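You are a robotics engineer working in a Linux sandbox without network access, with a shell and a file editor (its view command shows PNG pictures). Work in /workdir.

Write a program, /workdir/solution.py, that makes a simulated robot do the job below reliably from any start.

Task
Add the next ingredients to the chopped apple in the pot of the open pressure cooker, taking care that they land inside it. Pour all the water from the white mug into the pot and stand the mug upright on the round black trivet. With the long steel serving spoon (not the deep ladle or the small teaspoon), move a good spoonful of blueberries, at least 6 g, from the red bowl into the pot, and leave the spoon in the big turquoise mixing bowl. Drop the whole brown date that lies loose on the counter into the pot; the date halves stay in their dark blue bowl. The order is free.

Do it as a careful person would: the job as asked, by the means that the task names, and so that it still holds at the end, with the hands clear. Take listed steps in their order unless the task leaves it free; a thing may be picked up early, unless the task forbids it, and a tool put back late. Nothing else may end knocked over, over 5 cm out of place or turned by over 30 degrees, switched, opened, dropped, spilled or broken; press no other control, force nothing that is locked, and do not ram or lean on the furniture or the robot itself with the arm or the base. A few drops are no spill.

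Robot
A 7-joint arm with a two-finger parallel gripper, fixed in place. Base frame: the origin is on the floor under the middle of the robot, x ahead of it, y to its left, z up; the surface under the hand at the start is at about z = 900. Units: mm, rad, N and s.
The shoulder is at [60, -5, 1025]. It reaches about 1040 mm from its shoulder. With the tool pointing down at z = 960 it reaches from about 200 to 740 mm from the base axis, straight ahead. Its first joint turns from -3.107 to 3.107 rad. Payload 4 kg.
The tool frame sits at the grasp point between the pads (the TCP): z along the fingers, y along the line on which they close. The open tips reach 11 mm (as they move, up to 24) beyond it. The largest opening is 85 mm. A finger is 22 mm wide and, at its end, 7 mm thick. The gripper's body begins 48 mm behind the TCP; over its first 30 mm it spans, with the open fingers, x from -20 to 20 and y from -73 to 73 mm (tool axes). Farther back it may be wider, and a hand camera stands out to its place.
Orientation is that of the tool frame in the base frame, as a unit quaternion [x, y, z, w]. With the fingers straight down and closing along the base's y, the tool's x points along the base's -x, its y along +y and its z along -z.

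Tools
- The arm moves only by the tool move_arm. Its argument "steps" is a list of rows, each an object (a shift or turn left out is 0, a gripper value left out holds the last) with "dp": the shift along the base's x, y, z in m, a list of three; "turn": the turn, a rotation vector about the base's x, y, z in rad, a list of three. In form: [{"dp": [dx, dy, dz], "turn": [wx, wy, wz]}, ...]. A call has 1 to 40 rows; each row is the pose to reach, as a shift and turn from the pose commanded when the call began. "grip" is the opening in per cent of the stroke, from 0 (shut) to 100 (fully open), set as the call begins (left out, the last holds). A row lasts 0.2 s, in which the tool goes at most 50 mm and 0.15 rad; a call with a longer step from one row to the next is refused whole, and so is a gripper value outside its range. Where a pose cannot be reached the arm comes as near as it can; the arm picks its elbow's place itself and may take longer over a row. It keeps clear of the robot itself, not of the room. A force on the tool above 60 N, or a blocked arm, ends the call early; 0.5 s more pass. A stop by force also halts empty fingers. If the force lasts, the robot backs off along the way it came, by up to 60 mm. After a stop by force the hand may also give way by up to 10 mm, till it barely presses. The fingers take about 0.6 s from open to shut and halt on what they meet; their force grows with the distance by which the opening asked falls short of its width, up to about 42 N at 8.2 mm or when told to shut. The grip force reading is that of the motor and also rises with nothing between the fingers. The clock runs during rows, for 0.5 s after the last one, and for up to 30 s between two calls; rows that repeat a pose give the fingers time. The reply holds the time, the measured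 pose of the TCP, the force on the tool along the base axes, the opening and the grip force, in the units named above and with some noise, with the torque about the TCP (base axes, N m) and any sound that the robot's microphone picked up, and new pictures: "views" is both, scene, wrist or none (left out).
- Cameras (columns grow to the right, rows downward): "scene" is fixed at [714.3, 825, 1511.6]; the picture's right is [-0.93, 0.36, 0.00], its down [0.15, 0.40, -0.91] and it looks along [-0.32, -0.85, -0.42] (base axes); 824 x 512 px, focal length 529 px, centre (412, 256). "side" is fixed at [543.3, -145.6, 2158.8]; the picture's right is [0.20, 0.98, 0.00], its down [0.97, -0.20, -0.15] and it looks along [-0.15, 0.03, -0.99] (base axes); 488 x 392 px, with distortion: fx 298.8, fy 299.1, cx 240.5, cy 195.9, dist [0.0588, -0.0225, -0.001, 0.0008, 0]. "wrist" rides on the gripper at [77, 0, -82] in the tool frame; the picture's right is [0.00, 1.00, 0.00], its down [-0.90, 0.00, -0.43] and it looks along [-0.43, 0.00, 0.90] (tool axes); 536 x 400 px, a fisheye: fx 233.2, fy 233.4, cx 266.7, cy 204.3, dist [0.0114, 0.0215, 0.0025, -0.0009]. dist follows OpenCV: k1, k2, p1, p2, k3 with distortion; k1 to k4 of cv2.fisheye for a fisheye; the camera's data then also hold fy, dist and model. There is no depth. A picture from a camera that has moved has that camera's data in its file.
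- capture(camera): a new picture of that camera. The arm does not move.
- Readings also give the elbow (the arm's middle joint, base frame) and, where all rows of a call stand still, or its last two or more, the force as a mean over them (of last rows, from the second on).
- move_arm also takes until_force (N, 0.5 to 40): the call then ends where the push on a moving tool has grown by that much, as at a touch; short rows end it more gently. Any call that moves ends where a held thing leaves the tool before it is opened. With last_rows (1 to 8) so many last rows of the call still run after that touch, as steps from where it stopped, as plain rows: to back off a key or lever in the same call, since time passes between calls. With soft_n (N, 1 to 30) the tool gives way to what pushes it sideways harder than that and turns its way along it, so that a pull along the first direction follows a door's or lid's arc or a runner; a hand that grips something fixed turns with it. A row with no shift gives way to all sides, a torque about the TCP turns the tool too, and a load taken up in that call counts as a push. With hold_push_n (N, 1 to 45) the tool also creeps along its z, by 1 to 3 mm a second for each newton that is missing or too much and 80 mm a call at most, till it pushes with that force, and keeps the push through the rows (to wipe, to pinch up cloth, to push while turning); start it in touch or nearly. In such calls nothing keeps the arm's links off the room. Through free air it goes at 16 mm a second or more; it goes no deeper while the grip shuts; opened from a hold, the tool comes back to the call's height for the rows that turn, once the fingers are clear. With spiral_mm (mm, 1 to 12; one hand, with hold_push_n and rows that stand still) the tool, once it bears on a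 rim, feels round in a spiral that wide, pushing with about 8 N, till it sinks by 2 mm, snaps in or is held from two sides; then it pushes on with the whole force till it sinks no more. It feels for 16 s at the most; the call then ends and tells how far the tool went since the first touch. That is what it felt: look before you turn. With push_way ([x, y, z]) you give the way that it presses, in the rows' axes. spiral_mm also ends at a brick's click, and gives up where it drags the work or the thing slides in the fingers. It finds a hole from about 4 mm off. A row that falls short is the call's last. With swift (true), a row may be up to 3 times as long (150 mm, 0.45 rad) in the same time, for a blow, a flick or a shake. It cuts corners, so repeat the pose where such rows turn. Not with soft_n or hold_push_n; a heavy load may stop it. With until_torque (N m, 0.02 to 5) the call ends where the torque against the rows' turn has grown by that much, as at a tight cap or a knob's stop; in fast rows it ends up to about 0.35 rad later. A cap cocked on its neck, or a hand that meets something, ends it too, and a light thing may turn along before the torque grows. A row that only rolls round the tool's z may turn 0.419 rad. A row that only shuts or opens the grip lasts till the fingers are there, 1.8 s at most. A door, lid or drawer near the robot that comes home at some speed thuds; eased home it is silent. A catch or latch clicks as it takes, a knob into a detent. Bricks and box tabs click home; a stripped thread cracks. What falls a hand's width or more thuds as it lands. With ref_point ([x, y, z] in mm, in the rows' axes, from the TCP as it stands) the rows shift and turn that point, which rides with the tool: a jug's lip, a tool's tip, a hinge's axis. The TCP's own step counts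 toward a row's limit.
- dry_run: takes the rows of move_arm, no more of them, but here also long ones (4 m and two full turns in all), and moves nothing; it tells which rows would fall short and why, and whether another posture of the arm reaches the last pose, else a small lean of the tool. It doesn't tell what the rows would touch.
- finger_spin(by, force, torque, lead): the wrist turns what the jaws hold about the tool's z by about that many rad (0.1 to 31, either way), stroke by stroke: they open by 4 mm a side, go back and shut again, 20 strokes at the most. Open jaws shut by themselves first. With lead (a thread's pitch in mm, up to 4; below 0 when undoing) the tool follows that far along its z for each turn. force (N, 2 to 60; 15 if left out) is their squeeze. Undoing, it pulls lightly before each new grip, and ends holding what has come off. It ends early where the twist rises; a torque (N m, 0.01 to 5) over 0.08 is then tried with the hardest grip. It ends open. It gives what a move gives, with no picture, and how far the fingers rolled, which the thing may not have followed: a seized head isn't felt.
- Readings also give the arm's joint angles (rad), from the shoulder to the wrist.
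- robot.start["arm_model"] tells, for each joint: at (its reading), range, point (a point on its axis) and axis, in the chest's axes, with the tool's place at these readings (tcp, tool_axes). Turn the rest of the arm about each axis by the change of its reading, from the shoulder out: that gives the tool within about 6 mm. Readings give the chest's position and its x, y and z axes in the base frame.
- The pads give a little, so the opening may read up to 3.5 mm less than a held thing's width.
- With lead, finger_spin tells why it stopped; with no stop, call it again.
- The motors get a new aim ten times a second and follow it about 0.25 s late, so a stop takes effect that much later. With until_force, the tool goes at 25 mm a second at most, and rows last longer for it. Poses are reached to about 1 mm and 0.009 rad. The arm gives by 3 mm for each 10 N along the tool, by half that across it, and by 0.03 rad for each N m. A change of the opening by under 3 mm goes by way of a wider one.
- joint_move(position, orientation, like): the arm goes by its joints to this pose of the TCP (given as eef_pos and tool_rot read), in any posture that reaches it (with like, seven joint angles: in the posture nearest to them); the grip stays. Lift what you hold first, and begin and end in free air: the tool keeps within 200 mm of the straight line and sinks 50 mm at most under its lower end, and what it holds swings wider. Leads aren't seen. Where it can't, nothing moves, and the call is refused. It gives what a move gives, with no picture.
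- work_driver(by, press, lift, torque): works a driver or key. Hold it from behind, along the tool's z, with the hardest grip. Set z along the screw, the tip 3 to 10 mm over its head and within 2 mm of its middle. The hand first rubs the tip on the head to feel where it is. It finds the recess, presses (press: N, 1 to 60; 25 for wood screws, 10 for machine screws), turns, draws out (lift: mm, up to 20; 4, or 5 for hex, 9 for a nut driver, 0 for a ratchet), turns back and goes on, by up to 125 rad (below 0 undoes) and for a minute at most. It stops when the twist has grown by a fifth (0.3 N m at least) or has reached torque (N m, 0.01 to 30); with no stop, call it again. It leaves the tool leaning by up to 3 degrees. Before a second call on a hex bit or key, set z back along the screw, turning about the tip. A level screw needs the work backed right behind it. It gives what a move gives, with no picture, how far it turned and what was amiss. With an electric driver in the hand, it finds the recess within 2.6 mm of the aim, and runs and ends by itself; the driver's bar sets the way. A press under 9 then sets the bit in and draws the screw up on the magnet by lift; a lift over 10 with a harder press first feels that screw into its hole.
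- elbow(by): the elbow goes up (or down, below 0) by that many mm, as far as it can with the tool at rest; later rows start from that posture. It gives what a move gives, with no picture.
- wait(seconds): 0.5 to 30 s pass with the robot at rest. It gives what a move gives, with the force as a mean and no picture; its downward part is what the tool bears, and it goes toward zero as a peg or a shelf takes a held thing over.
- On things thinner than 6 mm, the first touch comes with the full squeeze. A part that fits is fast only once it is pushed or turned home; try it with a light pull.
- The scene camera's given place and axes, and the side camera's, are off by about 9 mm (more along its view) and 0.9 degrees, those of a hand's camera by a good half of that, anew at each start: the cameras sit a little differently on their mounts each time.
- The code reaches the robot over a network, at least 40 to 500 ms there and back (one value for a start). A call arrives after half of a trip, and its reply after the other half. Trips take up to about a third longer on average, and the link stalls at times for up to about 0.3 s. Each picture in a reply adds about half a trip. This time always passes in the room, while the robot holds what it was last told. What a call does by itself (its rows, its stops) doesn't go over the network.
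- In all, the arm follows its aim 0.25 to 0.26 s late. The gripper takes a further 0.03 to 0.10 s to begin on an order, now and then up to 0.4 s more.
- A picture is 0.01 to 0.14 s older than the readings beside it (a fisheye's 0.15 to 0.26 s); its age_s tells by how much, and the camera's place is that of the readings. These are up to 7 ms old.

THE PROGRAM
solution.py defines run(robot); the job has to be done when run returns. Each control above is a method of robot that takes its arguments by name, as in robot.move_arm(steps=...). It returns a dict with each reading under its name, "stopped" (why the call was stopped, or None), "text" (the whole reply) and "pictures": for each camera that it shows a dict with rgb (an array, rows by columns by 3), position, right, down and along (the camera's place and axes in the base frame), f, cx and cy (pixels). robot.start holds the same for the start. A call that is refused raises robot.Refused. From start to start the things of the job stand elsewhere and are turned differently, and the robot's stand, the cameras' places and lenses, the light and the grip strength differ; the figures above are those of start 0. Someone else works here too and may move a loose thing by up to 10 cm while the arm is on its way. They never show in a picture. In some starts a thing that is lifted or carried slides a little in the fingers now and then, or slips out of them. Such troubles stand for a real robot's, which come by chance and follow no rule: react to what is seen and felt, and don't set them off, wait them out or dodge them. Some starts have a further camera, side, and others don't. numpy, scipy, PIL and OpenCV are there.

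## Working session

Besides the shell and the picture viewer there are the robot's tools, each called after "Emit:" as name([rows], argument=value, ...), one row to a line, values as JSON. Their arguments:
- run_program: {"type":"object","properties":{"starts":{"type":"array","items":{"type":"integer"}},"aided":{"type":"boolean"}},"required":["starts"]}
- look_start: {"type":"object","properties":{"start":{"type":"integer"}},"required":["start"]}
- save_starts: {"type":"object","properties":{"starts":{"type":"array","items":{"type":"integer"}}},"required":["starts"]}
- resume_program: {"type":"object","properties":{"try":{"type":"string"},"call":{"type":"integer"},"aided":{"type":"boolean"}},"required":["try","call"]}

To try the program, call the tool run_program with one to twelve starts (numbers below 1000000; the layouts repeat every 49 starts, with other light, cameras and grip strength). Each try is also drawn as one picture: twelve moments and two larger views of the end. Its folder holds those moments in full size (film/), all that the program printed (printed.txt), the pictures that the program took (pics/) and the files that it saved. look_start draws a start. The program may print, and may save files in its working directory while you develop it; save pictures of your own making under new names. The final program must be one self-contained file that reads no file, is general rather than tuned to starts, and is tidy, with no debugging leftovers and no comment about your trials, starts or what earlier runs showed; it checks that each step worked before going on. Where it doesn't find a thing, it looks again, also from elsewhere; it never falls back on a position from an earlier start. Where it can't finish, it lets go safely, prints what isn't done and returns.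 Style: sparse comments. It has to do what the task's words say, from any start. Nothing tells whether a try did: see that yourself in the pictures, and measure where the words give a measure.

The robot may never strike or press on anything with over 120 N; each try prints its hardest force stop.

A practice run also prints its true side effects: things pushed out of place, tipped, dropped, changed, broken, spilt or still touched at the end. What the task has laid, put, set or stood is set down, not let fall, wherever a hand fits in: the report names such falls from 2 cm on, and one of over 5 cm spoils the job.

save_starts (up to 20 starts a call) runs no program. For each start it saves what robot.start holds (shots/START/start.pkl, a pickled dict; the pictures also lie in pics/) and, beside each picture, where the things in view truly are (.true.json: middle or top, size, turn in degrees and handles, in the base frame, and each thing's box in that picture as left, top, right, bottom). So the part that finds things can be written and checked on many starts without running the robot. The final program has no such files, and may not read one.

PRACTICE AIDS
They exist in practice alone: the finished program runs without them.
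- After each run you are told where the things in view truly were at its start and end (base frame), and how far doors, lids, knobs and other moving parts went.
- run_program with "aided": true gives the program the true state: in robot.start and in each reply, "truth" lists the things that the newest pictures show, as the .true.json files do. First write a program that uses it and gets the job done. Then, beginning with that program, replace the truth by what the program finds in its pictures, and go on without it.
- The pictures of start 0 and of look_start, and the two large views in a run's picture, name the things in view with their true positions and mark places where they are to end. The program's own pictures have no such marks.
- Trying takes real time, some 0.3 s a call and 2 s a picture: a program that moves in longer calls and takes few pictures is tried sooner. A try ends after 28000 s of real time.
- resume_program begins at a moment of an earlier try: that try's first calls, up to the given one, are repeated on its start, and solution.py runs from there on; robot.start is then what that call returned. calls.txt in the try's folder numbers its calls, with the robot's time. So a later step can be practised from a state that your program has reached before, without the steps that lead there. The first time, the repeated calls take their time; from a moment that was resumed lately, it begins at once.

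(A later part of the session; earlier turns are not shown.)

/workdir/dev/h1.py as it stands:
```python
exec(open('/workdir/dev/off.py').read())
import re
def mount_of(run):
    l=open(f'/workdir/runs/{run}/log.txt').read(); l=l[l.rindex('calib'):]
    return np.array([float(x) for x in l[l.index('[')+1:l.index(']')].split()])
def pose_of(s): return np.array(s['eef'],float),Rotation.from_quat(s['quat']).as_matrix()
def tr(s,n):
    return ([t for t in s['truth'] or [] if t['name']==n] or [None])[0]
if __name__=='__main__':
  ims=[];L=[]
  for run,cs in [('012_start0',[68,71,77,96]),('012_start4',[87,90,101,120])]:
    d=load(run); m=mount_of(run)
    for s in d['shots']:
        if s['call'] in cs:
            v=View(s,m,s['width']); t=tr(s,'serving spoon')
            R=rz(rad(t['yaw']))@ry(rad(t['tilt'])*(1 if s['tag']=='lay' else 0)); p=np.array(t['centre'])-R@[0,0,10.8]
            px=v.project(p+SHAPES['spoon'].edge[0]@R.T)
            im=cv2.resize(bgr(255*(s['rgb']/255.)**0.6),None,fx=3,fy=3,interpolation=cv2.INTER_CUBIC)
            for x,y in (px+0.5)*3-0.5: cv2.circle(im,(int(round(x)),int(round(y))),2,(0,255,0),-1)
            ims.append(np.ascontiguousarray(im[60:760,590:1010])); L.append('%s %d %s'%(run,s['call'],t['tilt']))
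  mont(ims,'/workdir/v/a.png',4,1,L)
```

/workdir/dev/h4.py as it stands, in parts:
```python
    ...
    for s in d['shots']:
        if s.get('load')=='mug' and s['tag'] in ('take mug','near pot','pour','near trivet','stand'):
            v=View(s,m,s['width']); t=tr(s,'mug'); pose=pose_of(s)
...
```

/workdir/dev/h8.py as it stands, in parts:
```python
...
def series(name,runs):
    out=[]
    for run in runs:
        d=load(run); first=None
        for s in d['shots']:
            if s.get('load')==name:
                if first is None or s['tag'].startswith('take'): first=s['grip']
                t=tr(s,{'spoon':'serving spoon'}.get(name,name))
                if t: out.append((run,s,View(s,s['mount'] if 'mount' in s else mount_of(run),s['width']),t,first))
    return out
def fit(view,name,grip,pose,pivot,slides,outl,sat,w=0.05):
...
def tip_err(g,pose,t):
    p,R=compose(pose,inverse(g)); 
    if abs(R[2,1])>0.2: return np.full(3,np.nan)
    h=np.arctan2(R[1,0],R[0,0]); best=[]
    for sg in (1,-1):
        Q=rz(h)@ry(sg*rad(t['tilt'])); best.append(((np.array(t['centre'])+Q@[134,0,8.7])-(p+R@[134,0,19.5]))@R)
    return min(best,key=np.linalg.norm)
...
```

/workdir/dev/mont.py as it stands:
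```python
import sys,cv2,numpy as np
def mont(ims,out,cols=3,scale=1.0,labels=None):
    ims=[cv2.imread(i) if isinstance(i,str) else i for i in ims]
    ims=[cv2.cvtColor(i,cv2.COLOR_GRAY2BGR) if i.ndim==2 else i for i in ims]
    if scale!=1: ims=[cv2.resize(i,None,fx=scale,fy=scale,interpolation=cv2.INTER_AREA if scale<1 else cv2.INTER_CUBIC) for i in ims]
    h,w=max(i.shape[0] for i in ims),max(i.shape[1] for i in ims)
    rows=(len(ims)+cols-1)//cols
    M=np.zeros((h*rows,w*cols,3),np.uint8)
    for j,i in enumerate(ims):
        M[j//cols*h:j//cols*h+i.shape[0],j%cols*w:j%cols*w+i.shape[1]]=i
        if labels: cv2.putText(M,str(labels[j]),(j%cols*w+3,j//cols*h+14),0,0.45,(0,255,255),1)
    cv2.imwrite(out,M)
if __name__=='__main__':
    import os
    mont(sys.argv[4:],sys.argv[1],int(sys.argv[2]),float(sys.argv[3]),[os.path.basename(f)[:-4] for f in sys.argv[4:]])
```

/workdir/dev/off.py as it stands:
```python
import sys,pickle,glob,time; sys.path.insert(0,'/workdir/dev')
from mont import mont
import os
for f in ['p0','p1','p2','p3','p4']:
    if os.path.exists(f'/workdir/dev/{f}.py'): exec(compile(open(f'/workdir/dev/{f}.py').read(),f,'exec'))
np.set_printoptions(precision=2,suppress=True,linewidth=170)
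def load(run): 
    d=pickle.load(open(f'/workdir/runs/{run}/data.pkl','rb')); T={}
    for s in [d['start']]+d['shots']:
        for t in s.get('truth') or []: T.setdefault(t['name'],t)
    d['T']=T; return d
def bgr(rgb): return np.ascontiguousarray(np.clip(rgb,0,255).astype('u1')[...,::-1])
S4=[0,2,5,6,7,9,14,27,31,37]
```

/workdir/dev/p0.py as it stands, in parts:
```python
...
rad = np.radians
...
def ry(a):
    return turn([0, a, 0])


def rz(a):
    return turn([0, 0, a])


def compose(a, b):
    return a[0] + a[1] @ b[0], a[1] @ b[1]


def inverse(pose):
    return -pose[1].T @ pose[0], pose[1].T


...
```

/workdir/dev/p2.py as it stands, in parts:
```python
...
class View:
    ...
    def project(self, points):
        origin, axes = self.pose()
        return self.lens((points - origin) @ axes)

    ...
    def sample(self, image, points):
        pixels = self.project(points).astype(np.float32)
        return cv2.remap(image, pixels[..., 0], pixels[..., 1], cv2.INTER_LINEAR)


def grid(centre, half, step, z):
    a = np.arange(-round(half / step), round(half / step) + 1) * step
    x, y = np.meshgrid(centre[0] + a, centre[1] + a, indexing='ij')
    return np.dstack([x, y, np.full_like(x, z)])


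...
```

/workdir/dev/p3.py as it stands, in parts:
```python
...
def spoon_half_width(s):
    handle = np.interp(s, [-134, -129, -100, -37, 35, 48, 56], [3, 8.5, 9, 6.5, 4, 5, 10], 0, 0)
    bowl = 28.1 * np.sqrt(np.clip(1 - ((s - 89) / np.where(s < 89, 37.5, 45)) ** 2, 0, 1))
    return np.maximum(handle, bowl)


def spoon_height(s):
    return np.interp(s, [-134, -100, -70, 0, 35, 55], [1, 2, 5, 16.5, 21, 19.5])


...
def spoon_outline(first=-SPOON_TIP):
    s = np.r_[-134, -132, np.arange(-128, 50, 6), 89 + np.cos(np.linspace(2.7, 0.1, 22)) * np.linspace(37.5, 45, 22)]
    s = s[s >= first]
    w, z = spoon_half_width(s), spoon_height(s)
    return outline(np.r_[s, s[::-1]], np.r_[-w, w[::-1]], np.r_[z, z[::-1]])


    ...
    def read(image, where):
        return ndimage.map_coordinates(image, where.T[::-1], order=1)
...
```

```bash
cd /workdir; sed -i "s/^    for run in runs:/    for run in [r for r in runs if os.path.exists(f'\/workdir\/runs\/{r}\/data.pkl')]:/" dev/h8.py; time python3 dev/h8.py
```

```text
143
(6, 3, 2, 60) mean [-2.12  0.38 -0.91] sd [1.93 0.51 8.93] pct [ 3.62  9.18 25.9  57.88] old [ 3.68 13.37 16.37 30.47] score [0.68 0.73 0.8  0.87]
   014_start8 72 take spoon [-3.1   0.52  1.6   0.68 -1.15 -0.3   0.63 -1.06] 0
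   016_start12 96 count 7 [ -1.71   0.27   7.78   0.84   0.02   0.7    0.13 -12.04] 7
   016_start12 105 scoop [ -6.45   0.63 -42.74   0.8    0.33   0.02   0.09  20.89] 30
   016_start12 116 scoop [ -3.56   0.38 -21.99   0.84   0.26  -0.13   0.26   8.43] 29
   016_start12 121 count 2 [ -4.65   0.19   4.71   0.89  -1.71   0.27   0.5  -10.36] 10
   016_start12 131 scoop [ -3.91   0.55  12.88   0.8    0.29   0.58   0.5  -18.85] 28
   016_start23 51 take spoon [-1.28  1.4  -1.58  0.7  -1.   -0.01  1.15 -1.56] 1
   016_start23 79 scoop [ -2.22   0.06 -21.95   0.87   2.53  -0.3    0.27  -1.8 ] 30
   016_start23 92 scoop [-13.38   0.38 -56.31   0.84   1.22  -0.55   0.43  18.49] 31
   016_start23 108 scoop [ -2.22   0.87 -29.49   0.81   3.68  -0.08   0.46  -2.22] 34
   016_start23 153 find red bowl [ -2.51  -0.59  10.92   0.84   2.47   0.22  -0.28 -25.79] 8
   016_start23 162 find red bowl [ -1.58   0.47   9.24   0.83   2.74   0.41   0.13 -25.29] 8
   016_start23 179 scoop [ -2.9   -0.02 -11.4    0.85   1.83   0.03  -0.11 -16.05] 28
   016_start23 233 find red bowl [ -3.74  -0.24   5.59   0.85   1.91   0.05  -0.38 -47.69] 3
   016_start23 236 near red bowl [ -4.57   0.08   5.22   0.82   0.59   0.33  -0.17 -48.07] 3
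   016_start23 240 scoop [ -1.59   0.46 -21.68   0.78   4.16   0.16  -0.1  -29.8 ] 27
   016_start23 242 scoop [ -8.38  -0.14  13.87   0.79  -1.36   0.53  -0.11 -57.51] 51
   016_start6 57 near red bowl [-0.68 -0.2  -6.56  0.9  -0.37 -0.22 -0.36 -0.68] 3
   016_start6 70 scoop [ -0.88  -0.19 -27.16   0.84   0.49   0.38  -0.25  20.52] 29
   016_start6 126 scoop [  3.02   0.44 -13.73   0.84   4.66  -0.45   0.29 -23.47] 28
   016_start6 137 scoop [ -1.45   0.01   9.12   0.82   0.62   0.2    0.27 -23.61] 30
   016_start6 139 scoop [ -3.17  -0.48  -7.11   0.83  -1.73  -0.08  -0.55 -11.42] 54
   016_start6 142 count -2 [ -5.71   0.09   6.87   0.84   2.21   0.17  -0.5  -28.8 ] 8
   016_start6 148 scoop [ -9.99   0.21 -37.53   0.82   2.33  -0.14   0.44   1.64] 29
(4, 3, 2, 60) mean [-2.45  0.35 -1.27] sd [ 2.12  0.51 10.35] pct [ 4.06  9.47 35.89 59.64] old [ 3.68 13.37 16.37 30.47] score [0.68 0.73 0.8  0.87]
   014_start8 72 take spoon [-2.99  0.5   1.52  0.68 -1.04 -0.19  0.62 -1.09] 0
   016_start12 96 count 7 [ -1.59   0.21   7.64   0.84   0.11   0.62   0.06 -11.88] 7
   016_start12 105 scoop [ -6.47   0.68 -42.67   0.8    0.3   -0.02   0.13  20.87] 30
   016_start12 107 scoop [ -1.94   0.18   6.69   0.78  -0.7    0.26  -0.03 -17.32] 59
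   016_start12 116 scoop [ -3.62   0.39 -21.67   0.84   0.14   0.06   0.28   8.04] 29
   016_start12 131 scoop [ -4.01   0.57  12.89   0.8    0.15   0.27   0.52 -18.63] 28
   016_start23 51 take spoon [-1.27  1.38 -1.61  0.7  -0.99 -0.2   1.14 -1.4 ] 1
   016_start23 79 scoop [ -2.37   0.07 -21.58   0.85   2.34  -0.39   0.28  -2.02] 30
   016_start23 92 scoop [-13.26   0.18 -58.15   0.78   2.04  -0.27   0.24  19.81] 31
   016_start23 102 near red bowl [ -4.28   0.63   4.91   0.8    0.09  -0.03   1.06 -29.4 ] 3
   016_start23 108 scoop [-11.54   0.7  -50.76   0.77   0.22   0.38   0.42  14.46] 34
   016_start23 153 find red bowl [ -2.81  -0.65  11.31   0.83   2.2    0.05  -0.34 -25.96] 8
   016_start23 162 find red bowl [ -2.78   0.31  10.6    0.83   1.67   0.17  -0.03 -26.15] 8
   016_start23 179 scoop [ -2.92  -0.1  -12.22   0.83   1.87  -0.42  -0.19 -15.05] 28
   016_start23 218 find red bowl [ -5.01   0.12   5.72   0.87   1.19   0.04  -0.15 -48.21] 3
   016_start23 233 find red bowl [ -4.11  -0.22   5.98   0.85   1.57   0.04  -0.36 -47.99] 3
   016_start23 236 near red bowl [ -4.65   0.04   5.28   0.82   0.5    0.13  -0.21 -47.95] 3
   016_start23 238 near red bowl [ -4.66  -0.81   4.55   0.83   0.68   0.01  -0.44 -48.47] 4
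   016_start23 240 scoop [-10.72   0.32 -39.62   0.79  -1.36   0.29  -0.21 -15.67] 27
   016_start6 57 near red bowl [-0.59 -0.17 -6.77  0.9  -0.28 -0.14 -0.33 -0.59] 3
   016_start6 68 near red bowl [-0.42  0.22  6.88  0.93 -0.26  0.14  0.03 -0.18] 3
   016_start6 70 scoop [ -0.93  -0.17 -27.09   0.84   0.43   0.36  -0.23  20.48] 29
   016_start6 73 scoop [ -0.34   0.53 -18.62   0.75   0.35  -0.09  -0.04  14.52] 53
   016_start6 107 scoop [ -2.67  -0.57 -27.64   0.81  -0.06  -0.33  -0.12  -1.61] 30
   016_start6 128 scoop [ -1.53   0.02  -7.16   0.8   -0.46   0.8   -0.59 -30.38] 64
   016_start6 137 scoop [ -1.51  -0.     9.25   0.82   0.59   0.34   0.26 -23.8 ] 30
   016_start6 139 scoop [ -2.87  -0.44  -7.42   0.83  -1.43   0.13  -0.51 -11.34] 54
   016_start6 142 count -2 [ -6.24  -0.03   7.16   0.83   1.71   0.13  -0.62 -28.99] 8
   016_start6 148 scoop [ -9.94   0.17 -37.44   0.81   2.32   0.03   0.4    1.43] 29
   016_start6 153 count 0 [ -5.12   0.2    4.93   0.83   3.1   -0.84   0.44 -20.84] 13
(8, 3, 2, 90) mean [-2.01  0.37 -0.85] sd [1.96 0.49 8.96] pct [ 3.43  8.87 25.88 59.6 ] old [ 3.68 13.37 16.37 30.47] score [0.68 0.74 0.81 0.88]
   014_start8 72 take spoon [-3.26  0.19  1.79  0.68 -1.29 -0.27  0.31 -1.23] 0
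   016_start12 96 count 7 [ -2.53   0.17   8.54   0.86  -0.71   0.84   0.02 -12.69] 7
   016_start12 105 scoop [ -6.51   0.65 -42.64   0.8    0.28  -0.11   0.11  20.91] 30
   016_start12 116 scoop [ -3.5    0.36 -21.89   0.84   0.28   0.09   0.24   8.19] 29
   016_start12 121 count 2 [ -4.79   0.2    4.99   0.89  -1.84   0.09   0.52 -10.44] 10
   016_start12 131 scoop [ -3.91   0.51  12.8    0.8    0.24   0.26   0.46 -18.55] 28
   016_start23 51 take spoon [-1.28  1.37 -1.58  0.7  -1.   -0.13  1.12 -1.47] 1
   016_start23 79 scoop [ -2.18   0.04 -22.1    0.87   2.59  -0.3    0.25  -1.69] 30
   016_start23 92 scoop [-13.2    0.14 -58.12   0.79   2.06  -0.22   0.19  19.75] 31
   016_start23 108 scoop [ -2.21   0.84 -29.54   0.82   3.67   0.02   0.44  -2.26] 34
   016_start23 153 find red bowl [ -2.27  -0.57  10.71   0.85   2.68   0.21  -0.26 -25.62] 8
   016_start23 162 find red bowl [ -1.65   0.41   9.4    0.84   2.69   0.41   0.07 -25.41] 8
   016_start23 233 find red bowl [ -3.54  -0.21   5.57   0.87   2.15   0.42  -0.35 -47.97] 3
   016_start23 236 near red bowl [ -4.45   0.1    5.09   0.84   0.68   0.15  -0.15 -47.82] 3
   016_start23 240 scoop [ -1.52   0.51 -21.53   0.8    4.15   0.54  -0.05 -30.22] 27
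   016_start23 242 scoop [ -8.6   -0.13  14.15   0.81  -1.54   0.55  -0.1  -57.75] 51
   016_start6 70 scoop [ -1.    -0.17 -27.15   0.84   0.42   0.03  -0.23  20.76] 29
   016_start6 126 scoop [  3.15   0.46 -13.81   0.85   4.78  -0.23   0.31 -23.58] 28
   016_start6 137 scoop [ -1.37  -0.07   9.06   0.82   0.73   0.54   0.2  -23.81] 30
   016_start6 139 scoop [ -3.09  -0.45  -7.19   0.84  -1.65   0.04  -0.52 -11.44] 54
   016_start6 142 count -2 [ -5.42   0.12   6.82   0.85   2.49   0.11  -0.47 -28.71] 8
   016_start6 148 scoop [ -9.93   0.28 -37.64   0.82   2.4   -0.06   0.51   1.66] 29
real	0m22.253s
user	0m21.435s
sys	0m1.004s
```

```bash
cd /workdir; cat > dev/h9.py <<'E'
exec(open('/workdir/dev/h8.py').read().split("\nif __name__")[0])
K=[0.7]
def contrast(view, image, points, normals, blur):
    pixels = view.project(points)
    across = view.project(points + normals) - pixels
    across *= blur / np.linalg.norm(across, axis=-1, keepdims=True)
    def step(way):
        a, b = (cv2.remap(image, (pixels + side * way).astype(np.float32), None, cv2.INTER_LINEAR) for side in (-1, 1))
        return np.linalg.norm(a - b, axis=-1)
    return np.tanh(step(across) - K[0]*step(across[..., ::-1] * [1, -1])).mean(-1)
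if __name__=='__main__':
    runs=[r.split('/')[-1] for r in sorted(glob.glob('/workdir/runs/01[4-9]*')+glob.glob('/workdir/runs/02*'))]
    D=series('spoon',runs); print(len(D))
    for k,sat in [(1,.4),(1,.25),(1.5,.3),(2,.3)]:
        o=[]; K[0]=k; slides=(8,3,2,90)
        for run,s,v,t,g in D:
            pv=np.array([g[0][0],0,spoon_height(g[0][0])-2])
            g2,sc,x=fit(v,'spoon',g,pose_of(s),pv,np.array(slides),[spoon_outline(30)],sat)
            o.append((*tip_err(g2,pose_of(s),t),sc,*x,*tip_err(s.get('fit',s['grip']),pose_of(s),t)))
        o=np.array(o); e=np.linalg.norm(o[:,:3],axis=1); ok=~np.isnan(e)
        print(k,sat,'mean',np.nanmean(o[:,:3],0),'sd',np.nanstd(o[:,:3],0),'pct',np.percentile(e[ok],[50,90,97,100]),'score',np.percentile(o[:,3],[0,3,10,50]))
        for i in np.where((e>9))[0]: print('  ',D[i][0],D[i][1]['call'],D[i][1]['tag'],o[i,:8].round(2),D[i][3]['tilt'])
E
time python3 dev/h9.py
```

```text
143
1 0.4 mean [-2.45  0.31  1.47] sd [2.96 0.56 9.55] pct [ 3.41  9.08 28.51 78.06] score [0.27 0.39 0.44 0.63]
   014_start8 91 tip [-5.66  0.95  7.15  0.44 -3.75  0.93  0.73 -0.05] 7
   016_start12 105 scoop [ -6.64   0.05  33.18   0.39   0.62  -0.19  -0.07 -35.29] 30
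   016_start12 133 scoop [ -3.65  -0.05  10.09   0.47   0.2    0.15   0.12 -15.7 ] 55
   016_start12 142 scoop [ -8.83   0.41  24.05   0.42  -2.28   0.99   0.19 -24.6 ] 29
   016_start23 108 scoop [ -6.32   1.72  25.76   0.49   0.8   -0.36   0.87 -44.91] 34
   016_start23 135 near red bowl [-7.42  0.16  5.64  0.53 -3.61  0.    0.29 -6.74] 4
   016_start23 181 scoop [ -3.39   0.48  14.64   0.48   2.27   0.24   0.05 -35.75] 54
   016_start23 184 count -2 [ -7.48   0.79   5.99   0.58  -2.09   1.21   0.21 -38.54] 6
   016_start23 240 scoop [ -6.58   0.7    8.42   0.27  -1.22   0.04   0.11 -53.16] 27
   016_start23 242 scoop [-22.54  -0.36 -74.73   0.39   3.72   0.08   0.    15.39] 51
   016_start6 91 scoop [-11.96  -0.38  32.21   0.42  -6.16   1.42  -0.34 -32.99] 30
   016_start6 126 scoop [-14.47  -0.23  37.67   0.42  -6.07  -0.04  -0.56 -62.3 ] 28
   016_start6 137 scoop [-11.18  -0.22  26.97   0.37  -5.81   0.66   0.11 -37.34] 30
   016_start6 139 scoop [  0.51   0.14 -17.93   0.41   2.58  -0.73   0.11  -2.92] 54
   016_start6 148 scoop [ -2.65   0.14 -18.48   0.38   6.32  -0.79   0.45 -12.92] 29
1 0.25 mean [-2.55  0.32  1.94] sd [ 3.45  0.59 10.85] pct [ 3.66  9.61 32.97 78.72] score [0.4  0.45 0.51 0.71]
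   016_start12 105 scoop [ -6.75  -0.01  33.21   0.47   0.56  -0.06  -0.13 -35.41] 30
   016_start12 107 scoop [ -3.9    0.25   8.76   0.52  -2.43   0.57   0.01 -19.06] 59
   016_start12 131 scoop [ -7.69  -0.64  28.2    0.55  -0.39   0.56  -0.69 -30.39] 28
   016_start12 133 scoop [ -3.68  -0.02  10.12   0.55   0.17   0.06   0.15 -15.66] 55
   016_start12 142 scoop [ -9.24   0.4   24.34   0.5   -2.64   0.92   0.18 -24.77] 29
   016_start23 108 scoop [ -5.91   1.13  23.47   0.53   0.74  -0.13   0.31 -43.28] 34
   016_start23 135 near red bowl [-7.41  0.9   6.07  0.62 -3.58 -0.27  1.03 -6.86] 4
   016_start23 181 scoop [ -3.51   0.4   14.64   0.57   2.14   0.2   -0.03 -35.7 ] 54
   016_start23 240 scoop [-22.28   0.8   54.5    0.4   -1.92  -1.13   0.18   8.99] 27
   016_start23 242 scoop [-22.23  -0.46 -75.51   0.45   4.36   0.34  -0.11  15.88] 51
   016_start6 73 scoop [-2.82  1.25 -9.81  0.53 -2.7  -0.21  0.69  8.15] 53
   016_start6 91 scoop [-11.76  -0.32  32.07   0.47  -6.18   0.79  -0.29 -32.4 ] 30
   016_start6 126 scoop [-16.13   0.32  39.14   0.42  -7.22   0.02  -0.02 -63.48] 28
   016_start6 128 scoop [ -4.78   0.04   7.87   0.53  -3.02   0.31  -0.6  -41.12] 64
   016_start6 137 scoop [-11.59  -0.17  28.08   0.45  -5.77   1.31   0.17 -38.68] 30
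   016_start6 139 scoop [  0.5    0.16 -17.87   0.49   2.56  -0.68   0.13  -3.01] 54
   016_start6 148 scoop [ -2.41   0.15 -18.6    0.42   6.52  -0.34   0.46 -13.17] 29
1.5 0.3 mean [-2.26  0.33 -0.27] sd [2.79 0.54 9.92] pct [ 3.28  9.56 30.65 78.37] score [0.09 0.17 0.26 0.51]
   016_start12 107 scoop [ -4.12   0.39  10.02   0.3   -2.53   0.37   0.15 -19.83] 59
   016_start12 133 scoop [ -3.1    0.01  10.59   0.32   0.69  -0.87   0.18 -15.31] 55
   016_start12 142 scoop [-6.06  0.65 -7.64  0.09 -3.04  0.14  0.32 -0.33] 29
   016_start23 135 near red bowl [-7.83  0.96  6.74  0.42 -3.88  0.51  1.09 -7.98] 4
   016_start23 181 scoop [ -2.84   0.41  14.15   0.34   2.9    1.23  -0.02 -36.14] 54
   016_start23 240 scoop [ -2.59   0.44 -19.2    0.22   4.5   -0.55  -0.1   68.31] 27
   016_start23 242 scoop [-21.75  -0.3  -75.29   0.25   4.37   0.85   0.06  15.19] 51
   016_start6 70 scoop [ -5.72  -0.16 -32.01   0.1   -3.28  -0.73  -0.22  24.93] 29
   016_start6 73 scoop [ -0.19   0.47 -13.3    0.2    0.05   0.73  -0.1   10.01] 53
   016_start6 91 scoop [-12.05  -0.31  32.35   0.19  -6.38   0.83  -0.27 -32.64] 30
   016_start6 109 scoop [ -3.25   0.74 -36.64   0.16   0.16   0.28   0.61   4.12] 58
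   016_start6 126 scoop [-15.15  -0.25  38.07   0.25  -6.74  -0.4   -0.59 -62.33] 28
   016_start6 128 scoop [ -2.68   0.56 -25.17   0.28  -0.34   1.16  -0.01 -17.34] 64
   016_start6 139 scoop [  0.4    0.21 -18.37   0.28   2.57  -1.27   0.19  -2.2 ] 54
   016_start6 148 scoop [ -2.41   0.07 -18.89   0.2    6.56  -0.46   0.37 -12.86] 29
2 0.3 mean [-2.01  0.31  0.41] sd [ 2.87  0.53 11.41] pct [ 3.39 14.18 33.91 79.52] score [-0.06 -0.02  0.07  0.35]
   014_start8 84 scoop [-6.72  0.65  6.31  0.32 -4.33  0.19  0.63  0.61] 10
   016_start12 107 scoop [ -4.18   0.45  10.15   0.14  -2.63  -0.08   0.2  -19.6 ] 59
   016_start12 116 scoop [ -7.19   0.27  10.82   0.12  -3.33   0.22   0.19 -16.12] 29
   016_start12 131 scoop [ -4.24   0.37 -33.75  -0.02   1.18   1.75   0.32  14.89] 28
   016_start12 142 scoop [ -7.44  -0.18  23.61  -0.03  -1.19   0.08  -0.41 -23.58] 29
   016_start23 108 scoop [-5.23  0.66 40.36  0.06  6.28 -0.86 -0.16 67.15] 34
   016_start23 179 scoop [-6.16 -0.42 13.1   0.11 -0.27  1.01 -0.57 66.4 ] 28
   016_start23 215 near red bowl [ -3.77  -0.02  33.38   0.01   6.27  -2.24  -0.13 -70.13] 5
   016_start23 240 scoop [ -2.36   0.44 -18.82   0.13   4.69  -0.61  -0.1   68.05] 27
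   016_start23 242 scoop [-22.65  -0.38 -76.22   0.11   4.26   0.57  -0.02  16.32] 51
   016_start6 70 scoop [ -6.52  -0.47 -30.71   0.01  -4.31  -0.89  -0.52  24.08] 29
   016_start6 73 scoop [ -0.7    0.42 -12.57   0.09  -0.49   0.37  -0.15   9.74] 53
   016_start6 91 scoop [-11.4    0.43  30.8   -0.06  -6.33   0.28   0.45 -31.05] 30
   016_start6 93 scoop [ -2.62   0.24 -14.98   0.13  -1.8    0.02  -0.13   3.08] 58
   016_start6 109 scoop [ -3.28  -0.56 -36.75   0.02   0.12   0.42  -0.69   4.1 ] 58
   016_start6 117 near red bowl [  2.67  -0.18  24.32   0.01   6.87  -1.78  -0.39 -51.21] 7
   016_start6 126 scoop [-11.51  -0.54  37.41  -0.03  -3.     0.55  -0.88 -62.55] 28
   016_start6 128 scoop [ -6.     0.25   9.28   0.06  -4.06   0.65  -0.4  -42.41] 64
   016_start6 139 scoop [  0.14  -0.   -19.95   0.16   2.6   -2.19  -0.01  -0.34] 54
   016_start6 148 scoop [ -2.4    0.3  -18.46   0.04   6.5   -0.23   0.61 -13.37] 29
real	0m42.330s
user	0m40.325s
sys	0m2.192s
```

```bash
cd /workdir; cat > dev/h10.py <<'E'
exec(open('/workdir/dev/h8.py').read().split("\nif __name__")[0])
ims=[];L=[]
D=series('spoon',['016_start12','016_start6','016_start23','014_start3'])
for run,s,v,t,g in D:
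    if (run,s['call']) in [('016_start12',96),('016_start6',142),('016_start6',153),('016_start23',113),('016_start23',245),('014_start3',101),('014_start3',86),('014_start3',73)]:
        pose=pose_of(s); p,R=compose(pose,inverse(g)); h=np.arctan2(R[1,0],R[0,0])
        Q=rz(h)@ry(rad(t['tilt'])*(1 if s['tag']=='lay' else -1)); p=np.array(t['centre'])-Q@[0,0,10.8]
        # rectify onto the rim plane
        a=np.arange(0,150,0.25); b=np.arange(-40,40,0.25)
        S,Y=np.meshgrid(a[::-1],b[::-1],indexing='ij')
        P=p+np.dstack([S,Y,np.interp(S,[0,35,55],[16.5,21,19.5])])@Q.T
        im=bgr(255*(v.sample(s['rgb'].astype('f4'),P)/255.)**0.6)
        for x,y,_ in spoon_outline(0)[0]: cv2.circle(im,(int((39.75-y)*4),int((149.75-x)*4)),2,(0,255,0),-1)
        ims.append(im); L.append('%s %d %s'%(run,s['call'],t['tilt'])); print(t)
mont(ims,'/workdir/v/a.png',4,1,L)
E
python3 dev/h10.py | cut -c1-260
```

```text
{'name': 'serving spoon', 'centre': [434.0, 360.0, 1010.0], 'size': [268.0, 57.0, 21.0], 'yaw': -8.0, 'tilt': 7, 'foot_top_z': [982.0, 1038.0], 'handles': [[397.0, 365.0, 1005.0]]}
{'name': 'serving spoon', 'centre': [416.0, -268.0, 1008.0], 'size': [268.0, 57.0, 21.0], 'yaw': 17.0, 'tilt': 8, 'foot_top_z': [977.0, 1038.0], 'handles': [[380.0, -279.0, 1002.0]]}
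{'name': 'serving spoon', 'centre': [549.0, -164.0, 1008.0], 'size': [268.0, 57.0, 21.0], 'yaw': -118.0, 'tilt': 13, 'foot_top_z': [967.0, 1048.0], 'handles': [[566.0, -132.0, 999.0]]}
{'name': 'serving spoon', 'centre': [450.0, 260.0, 1010.0], 'size': [268.0, 57.0, 21.0], 'yaw': -66.0, 'tilt': 12, 'foot_top_z': [972.0, 1048.0], 'handles': [[435.0, 294.0, 1002.0]]}
{'name': 'serving spoon', 'centre': [462.0, 117.0, 1003.0], 'size': [268.0, 57.0, 21.0], 'yaw': 87.0, 'tilt': 14, 'foot_top_z': [960.0, 1047.0], 'handles': [[461.0, 81.0, 994.0]]}
{'name': 'serving spoon', 'centre': [263.0, -324.0, 951.0], 'size': [268.0, 57.0, 21.0], 'yaw': -83.0, 'tilt': 1, 'foot_top_z': [940.0, 962.0], 'handles': [[258.0, -287.0, 951.0]]}
{'name': 'serving spoon', 'centre': [446.0, 95.0, 1007.0], 'size': [268.0, 57.0, 21.0], 'yaw': 69.0, 'tilt': 11, 'foot_top_z': [970.0, 1045.0], 'handles': [[433.0, 60.0, 999.0]]}
{'name': 'serving spoon', 'centre': [205.0, 137.0, 1036.0], 'size': [268.0, 57.0, 21.0], 'yaw': 3.0, 'tilt': 33, 'foot_top_z': [953.0, 1119.0], 'handles': [[173.0, 135.0, 1056.0]]}
```

View /workdir/v/a.png

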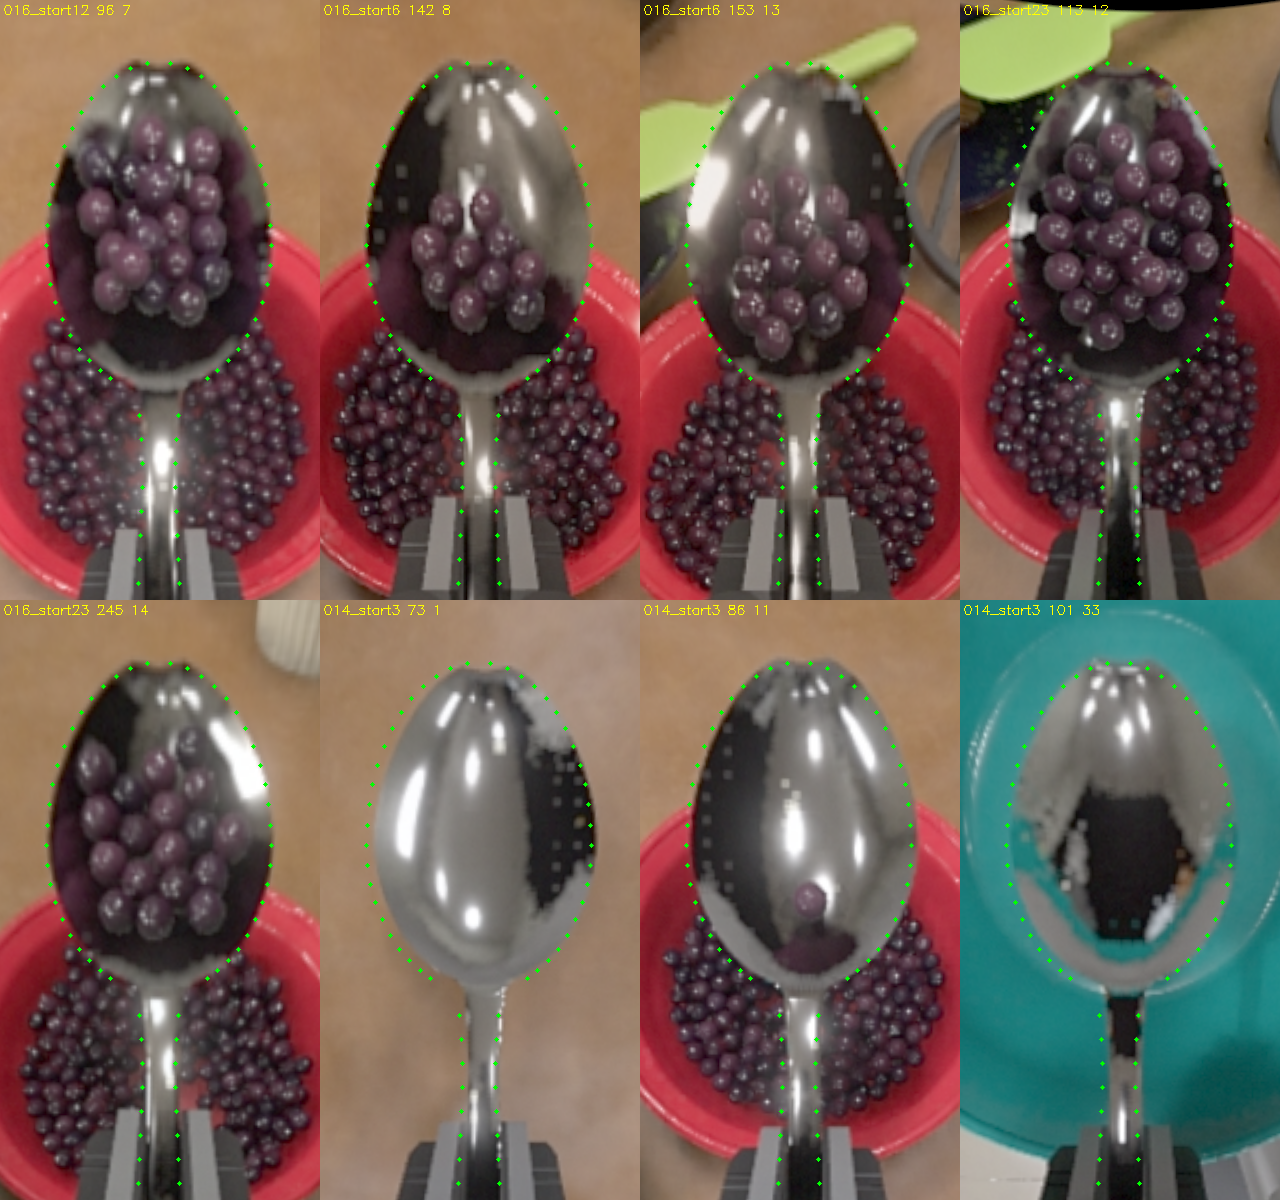

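```bash
cd /workdir; cat > dev/h9.py <<'E'
exec(open('/workdir/dev/h8.py').read().split("\nif __name__")[0])
if __name__=='__main__':
    runs=[r.split('/')[-1] for r in sorted(glob.glob('/workdir/runs/01[4-9]*')+glob.glob('/workdir/runs/02*'))]
    D=[d for d in series('spoon',runs) if not(d[1]['tag']=='scoop' and d[3]['tilt']>20)]; print(len(D))
    for first,grow,sat,slides in [(30,0,.4,(8,3,2,90)),(60,0,.4,(8,3,2,90)),(70,0,.4,(8,3,2,90)),(60,-.4,.4,(8,3,2,90)),(60,0,.7,(8,3,2,90)),(60,0,.4,(6,3,2,90)),(30,-.4,.7,(8,3,2,90)),(60,-.4,.7,(8,3,2,90))]:
        o=[]; P,N=spoon_outline(first)
        for run,s,v,t,g in D:
            pv=np.array([g[0][0],0,spoon_height(g[0][0])-2])
            g2,sc,x=fit(v,'spoon',g,pose_of(s),pv,np.array(slides),[(P+grow*N,N)],sat)
            o.append((*tip_err(g2,pose_of(s),t),sc,*x,*tip_err(s.get('fit',s['grip']),pose_of(s),t)))
        o=np.array(o); e=np.linalg.norm(o[:,:3],axis=1); ok=~np.isnan(e)
        print(first,grow,sat,slides,'mean',np.nanmean(o[:,:3],0),'sd',np.nanstd(o[:,:3],0),'pct',np.percentile(e[ok],[50,90,97,100]),'score',np.percentile(o[:,3],[0,3,10,50]))
        for i in np.where((e>9))[0]: print('  ',D[i][0],D[i][1]['call'],D[i][1]['tag'],o[i,:8].round(2),D[i][3]['tilt'])
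E
time python3 dev/h9.py
```

```text
103
30 0 0.4 (8, 3, 2, 90) mean [-1.72  0.37  0.85] sd [1.43 0.5  3.13] pct [ 3.39  5.86  8.6  10.97] score [0.68 0.7  0.84 0.9 ]
   016_start23 153 find red bowl [ -2.27  -0.57  10.71   0.85   2.68   0.21  -0.26 -25.62] 8
   016_start23 162 find red bowl [ -1.65   0.41   9.4    0.84   2.69   0.41   0.07 -25.41] 8
60 0 0.4 (8, 3, 2, 90) mean [-1.68  0.33  1.14] sd [1.41 0.51 4.16] pct [ 3.38  5.93  6.83 30.22] score [0.69 0.71 0.85 0.91]
   016_start23 153 find red bowl [ -1.82  -0.29  10.54   0.85   3.11   0.23   0.02 -25.49] 8
   016_start23 162 find red bowl [ -1.74   0.49   9.56   0.83   2.65   0.65   0.15 -25.72] 8
   016_start23 215 near red bowl [ -3.44   0.43  30.03   0.8    6.16  -0.45   0.31 -68.87] 5
70 0 0.4 (8, 3, 2, 90) mean [-2.1   0.29  0.91] sd [2.04 0.51 3.06] pct [ 3.57  6.85  9.22 10.36] score [0.71 0.73 0.85 0.92]
   016_start23 153 find red bowl [ -1.31  -0.25  10.27   0.83   3.59   0.26   0.06 -25.31] 8
   016_start23 177 near red bowl [ -6.85   0.56  -6.88   0.87  -2.41   0.31   0.13 -28.68] 3
   016_start23 197 find red bowl [ -9.17   0.77   1.92   0.85  -4.05   0.04   0.13 -41.3 ] 2
   016_start23 236 near red bowl [ -6.53  -0.26   6.52   0.92  -1.26   0.32  -0.5  -49.07] 3
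   016_start23 238 near red bowl [ -6.74  -0.7    6.03   0.93  -1.28   0.08  -0.33 -49.68] 4
60 -0.4 0.4 (8, 3, 2, 90) mean [-1.04  0.31  0.41] sd [1.66 0.51 2.85] pct [2.77 5.   6.9  9.1 ] score [0.7  0.73 0.85 0.9 ]
   016_start23 236 near red bowl [ -6.43   0.37   6.43   0.84  -1.16   0.43   0.13 -49.09] 3
60 0 0.7 (8, 3, 2, 90) mean [-1.67  0.28  1.37] sd [1.36 0.53 4.23] pct [ 3.43  5.89  8.11 30.6 ] score [0.47 0.54 0.68 0.79]
   016_start23 153 find red bowl [ -1.87  -0.39  10.55   0.72   3.08   0.39  -0.08 -25.63] 8
   016_start23 162 find red bowl [ -1.39   0.55   9.21   0.68   2.97   0.79   0.2  -25.56] 8
   016_start23 215 near red bowl [ -3.59   0.34  30.39   0.64   6.1   -0.5    0.22 -69.13] 5
60 0 0.4 (6, 3, 2, 90) mean [-1.89  0.31  1.07] sd [1.31 0.53 3.06] pct [ 3.36  6.24  6.75 11.55] score [0.69 0.71 0.85 0.91]
   016_start23 153 find red bowl [ -2.72  -0.66  11.21   0.84   2.29   0.2   -0.34 -25.99] 8
   016_start23 162 find red bowl [ -2.01   0.43   9.81   0.83   2.37   0.36   0.09 -25.69] 8
30 -0.4 0.7 (8, 3, 2, 90) mean [-1.05  0.35  0.39] sd [1.31 0.51 2.87] pct [2.49 5.13 6.71 8.74] score [0.5  0.52 0.68 0.76]
60 -0.4 0.7 (8, 3, 2, 90) mean [-0.86  0.32  0.58] sd [1.42 0.52 4.15] pct [ 2.58  5.15  8.09 30.25] score [0.52 0.54 0.68 0.79]
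   016_start23 153 find red bowl [ -1.23  -0.52   9.5    0.71   3.6    0.4   -0.2  -24.82] 8
   016_start23 215 near red bowl [ -3.06   0.14  30.1    0.63   6.56  -0.43   0.02 -68.94] 5
   016_start23 236 near red bowl [ -5.68   0.28  -7.33   0.71  -1.47   0.48   0.01 -49.32] 3
real	0m54.907s
user	0m53.803s
sys	0m0.864s
```

```bash
cd /workdir; grep -n "TROUBLE" runs/016_start6/log.txt; n=$(grep -n "TROUBLE" runs/016_start6/log.txt | head -1 | cut -d: -f1); sed -n "$((n-22)),$((n+3))p" runs/016_start6/log.txt | sed -E 's/, /,/g; s/ M\[[^]]*\]//' | cut -c1-330
```

```text
79:TROUBLE the arm was stopped
SEEN near red bowl red bowl [ 508.3 -241.   900. ] yaw 0 score 0.84 err [-0.7 -1. ] dyaw 135
HELD near red bowl spoon score 0.90 slide 1.9  | [-1. -0. -0.] dtilt 3 | [-1. -1.  0.] dtilt 3
  #58 move t125 p[419.2,-268.5,1022.2] h17 l5 b-0 F[-0.4,0.5,-0.7] w10.5 f25.0 q[-0.6,0.3,0.1,1.6,-0.1,1.2,1.0] 
SEEN scoop red bowl [ 508.  -241.2  900. ] yaw 0 score 0.86 err [-1.  -1.2] dyaw 135
HELD scoop spoon score 0.91 slide 2.1  | [-1.  1.  0.] dtilt 0 | [-1. -0.  1.] dtilt 1
  #60 move t128 p[422.2,-266.6,1055.9] h17 l-23 b-0 F[-0.5,-0.4,-1.3] w10.5 f25.1 q[-0.4,0.5,0.1,1.2,0.2,1.7,0.8] 
SEEN scoop red bowl [ 507.6 -240.8  900. ] yaw 0 score 0.91 err [-1.4 -0.8] dyaw 135
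  #62 move t130 p[419.9,-267.3,1037.9] h17 l-23 b-0 F[0.1,0.6,0.0] w10.5 f24.4 q[-0.4,0.5,0.1,1.2,0.2,1.7,0.8] 
  #63 move t135 p[420.5,-268.0,1027.9] h17 l42 b0 F[0.1,-0.7,-1.7] w10.5 f24.5 q[-1.2,0.3,-0.1,1.9,-0.8,1.0,1.9] 
HELD scoop spoon score 0.96 slide 1.4  | [-0.  1.  0.] dtilt 1 | [-1. -0.  0.] dtilt 1
  #65 wait t137 p[420.6,-267.8,1027.4] h17 l42 b0 F[0.3,-0.5,0.0] w10.5 f24.6 q[-1.2,0.3,-0.1,1.9,-0.8,1.0,1.9] 
WT [-0.06,0.05,-1.13]
DZ 4
  dry every row is in reach
  #67 move t144 p[503.7,-149.7,1019.5] h-88 l35 b-0 F[-0.2,0.1,-1.5] w10.0 f24.8 q[-2.3,-0.8,-1.7,1.6,-0.3,1.1,-1.0] 
SEEN near red bowl red bowl [ 509.2 -238.6  900. ] yaw 0 score 0.92 err [0.2 1.4] dyaw 135
HELD near red bowl spoon score 0.94 slide 2.3  | [ 0. -0. -0.] dtilt 3 | [ 0.  1. -1.] dtilt 2
  #69 move t147 p[508.1,-144.7,1021.9] h-88 l6 b0 F[-0.3,-0.2,-0.3] w10.0 f24.5 q[-2.8,-0.6,-2.0,1.4,-0.5,1.4,-0.8] 
SEEN scoop red bowl [ 509.1 -238.2  900. ] yaw 0 score 0.73 err [0.1 1.8] dyaw 135
HELD scoop spoon score 0.85 slide 4.5  | [ 0.  0. -1.] dtilt -1 | [ 0. -3. -3.] dtilt -0
  #71 move t150 p[506.8,-148.0,1049.9] h-89 l-18 b-0 F[0.1,1.1,-0.5] w10.0 f24.7 q[-3.1,-0.9,-1.6,1.2,-1.0,2.1,-0.4] out of reach,approached as far as the arm can: row 7 (row 7: joint 1,6 at its end (1 is at the shoulder); short by 5.0 mm and 0.07 rad)
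  #72 wait t151 p[506.8,-147.9,1049.9] h-89 l-18 b-0 F[-0.3,-0.3,-0.9] w10.0 f24.6 q[-3.1,-0.9,-1.6,1.2,-1.0,2.0,-0.4] 
TROUBLE the arm was stopped
  #74 move t154 p[505.5,-147.9,1019.6] h-88 l35 b-0 F[0.1,-0.7,-0.8] w10.0 f24.9 q[-2.3,-1.1,-1.3,1.6,-0.7,1.3,-0.6] 
  dry would fall short: row 10,11,12,13,14,15,16,17,18,21,22,23,24,25,26,27,28 (row 10: joint 1 at its end (1 is at the shoulder); short by 4.0 mm and 0.035 rad; another posture of the arm reaches the last pose)
  #76 move t157 p[505.2,-146.4,1109.8] h-88 l35 b-0 F[-0.3,0.7,-1.0] w10.0 f24.8 q[-2.4,-1.0,-1.2,1.4,-0.6,1.5,-0.6] 
```

```bash
cd /workdir; cat > dev/b1.py <<'E'
exec(open('/workdir/dev/h8.py').read().split("\nif __name__")[0])
def cases():
    runs=[r.split('/')[-1] for r in sorted(glob.glob('/workdir/runs/01[4-9]*')+glob.glob('/workdir/runs/02*'))]
    out=[]; P,N=spoon_outline(30)
    for run,s,v,t,g in series('spoon',runs):
        if s['tag'].startswith('count') or s['tag'] in('tip','near pot') or (s['tag']=='scoop' and t['tilt']<16):
            g2,sc,x=fit(v,'spoon',g,pose_of(s),np.array([g[0][0],0,spoon_height(g[0][0])-2]),np.array((8,3,2,90)),[(P-.4*N,N)],.7)
            p,R=compose(pose_of(s),inverse(g2))
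            pts=p+grid([91,0],45,0.5,11)@R.T
            out.append((run[1:].replace('_start','_')+' %d %s'%(s['call'],s['tag'][:5]),v.sample(v.rgb,pts)[::-1,::-1][:,20:-20]))
    return out
C=cases(); pickle.dump(C,open('/workdir/dev/berries.pkl','wb'))
mont([bgr(255*(np.clip(c,0,255)/255)**.6) for _,c in C],'/workdir/v/a.png',10,1,[n for n,_ in C])
E
python3 dev/b1.py
```

```text
(no output)
```

View /workdir/v/a.png

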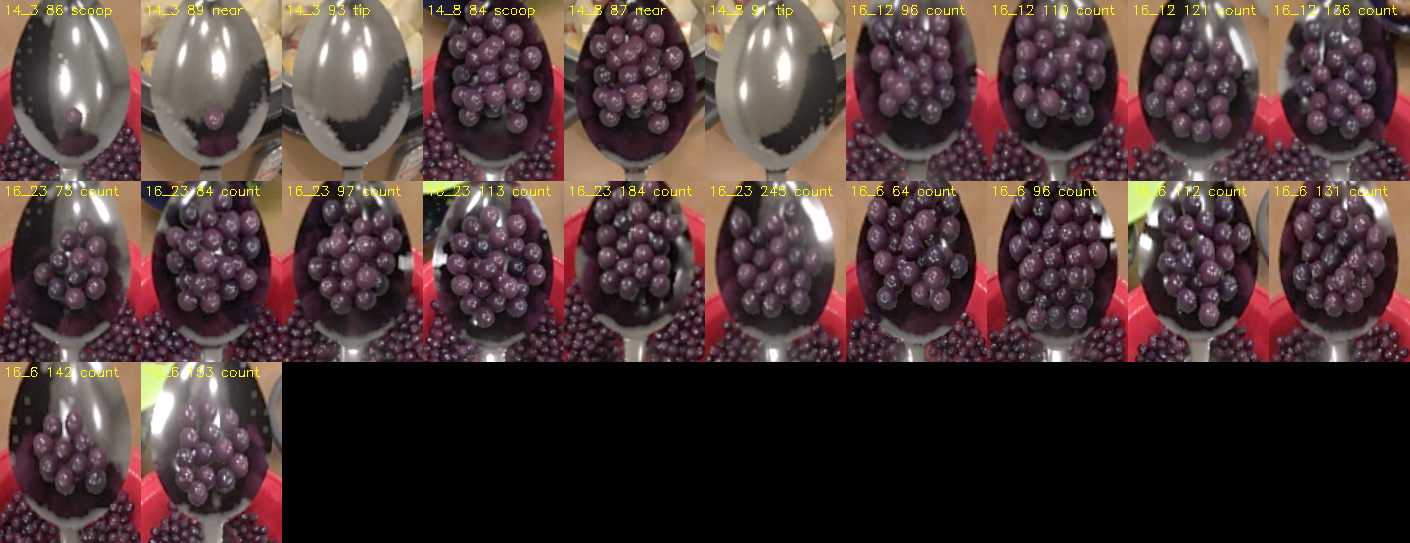

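```bash
cd /workdir; cat > dev/b2.py <<'E'
exec(open('/workdir/dev/off.py').read())
C=pickle.load(open('/workdir/dev/berries.pkl','rb'))
true=[1,1,0,24,24,0,20,21,19,18,10,21,20,21,20,17,20,24,17,23,10,14]
S,Y=np.meshgrid(91+np.arange(45,-45.1,-.5),np.arange(35,-35.1,-.5),indexing='ij')
inside=np.abs(Y)<spoon_half_width(S*1.0)-5
inside&=(S>58)&(S<132)
ims=[];L=[]
for (n,c),t in zip(C,true):
    c=cv2.GaussianBlur(c,(0,0),1.2); r,g,b=np.moveaxis(c,-1,0)
    purple=np.clip((np.minimum(r,b)+6)/(g+6)-1.05,0,0.15)/0.15
    lit=np.clip((np.minimum(c.mean(-1),60)-20)/14,0,1)
    m=purple*lit
    m2=ndimage.grey_closing(m,footprint=np.hypot(*np.mgrid[-5:6,-5:6])<=5)
    m2=ndimage.grey_opening(m2,footprint=np.hypot(*np.mgrid[-5:6,-5:6])<=5)*inside
    a=m2.sum()/4/80
    ims.append(bgr(np.dstack([m*255]*3))); L.append('%d %.1f'%(t,a)); ims.append(bgr(np.dstack([m2*255]*3))); L.append(n)
    print(n,t,round(a,1),round((m*inside).sum()/4/60,1))
mont(ims,'/workdir/v/a.png',10,1,L)
E
python3 dev/b2.py
```

```text
14_3 86 scoop 1 0.5 0.8
14_3 89 near  1 0.8 1.0
14_3 93 tip 0 0.0 0.0
14_8 84 scoop 24 14.4 15.1
14_8 87 near  24 12.1 11.7
14_8 91 tip 0 0.0 0.0
16_12 96 count 20 13.4 14.8
16_12 110 count 21 12.5 13.8
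16_12 121 count 19 12.7 13.6
16_12 136 count 18 12.1 14.1
16_23 73 count 10 7.7 8.5
16_23 84 count 21 15.6 15.9
16_23 97 count 20 10.6 11.4
16_23 113 count 21 17.0 17.4
16_23 184 count 20 7.1 6.8
16_23 245 count 17 11.3 11.9
16_6 64 count 20 11.7 13.4
16_6 96 count 24 11.7 14.0
16_6 112 count 17 12.6 13.4
16_6 131 count 23 12.5 13.9
16_6 142 count 10 8.7 9.3
16_6 153 count 14 14.1 16.3
```

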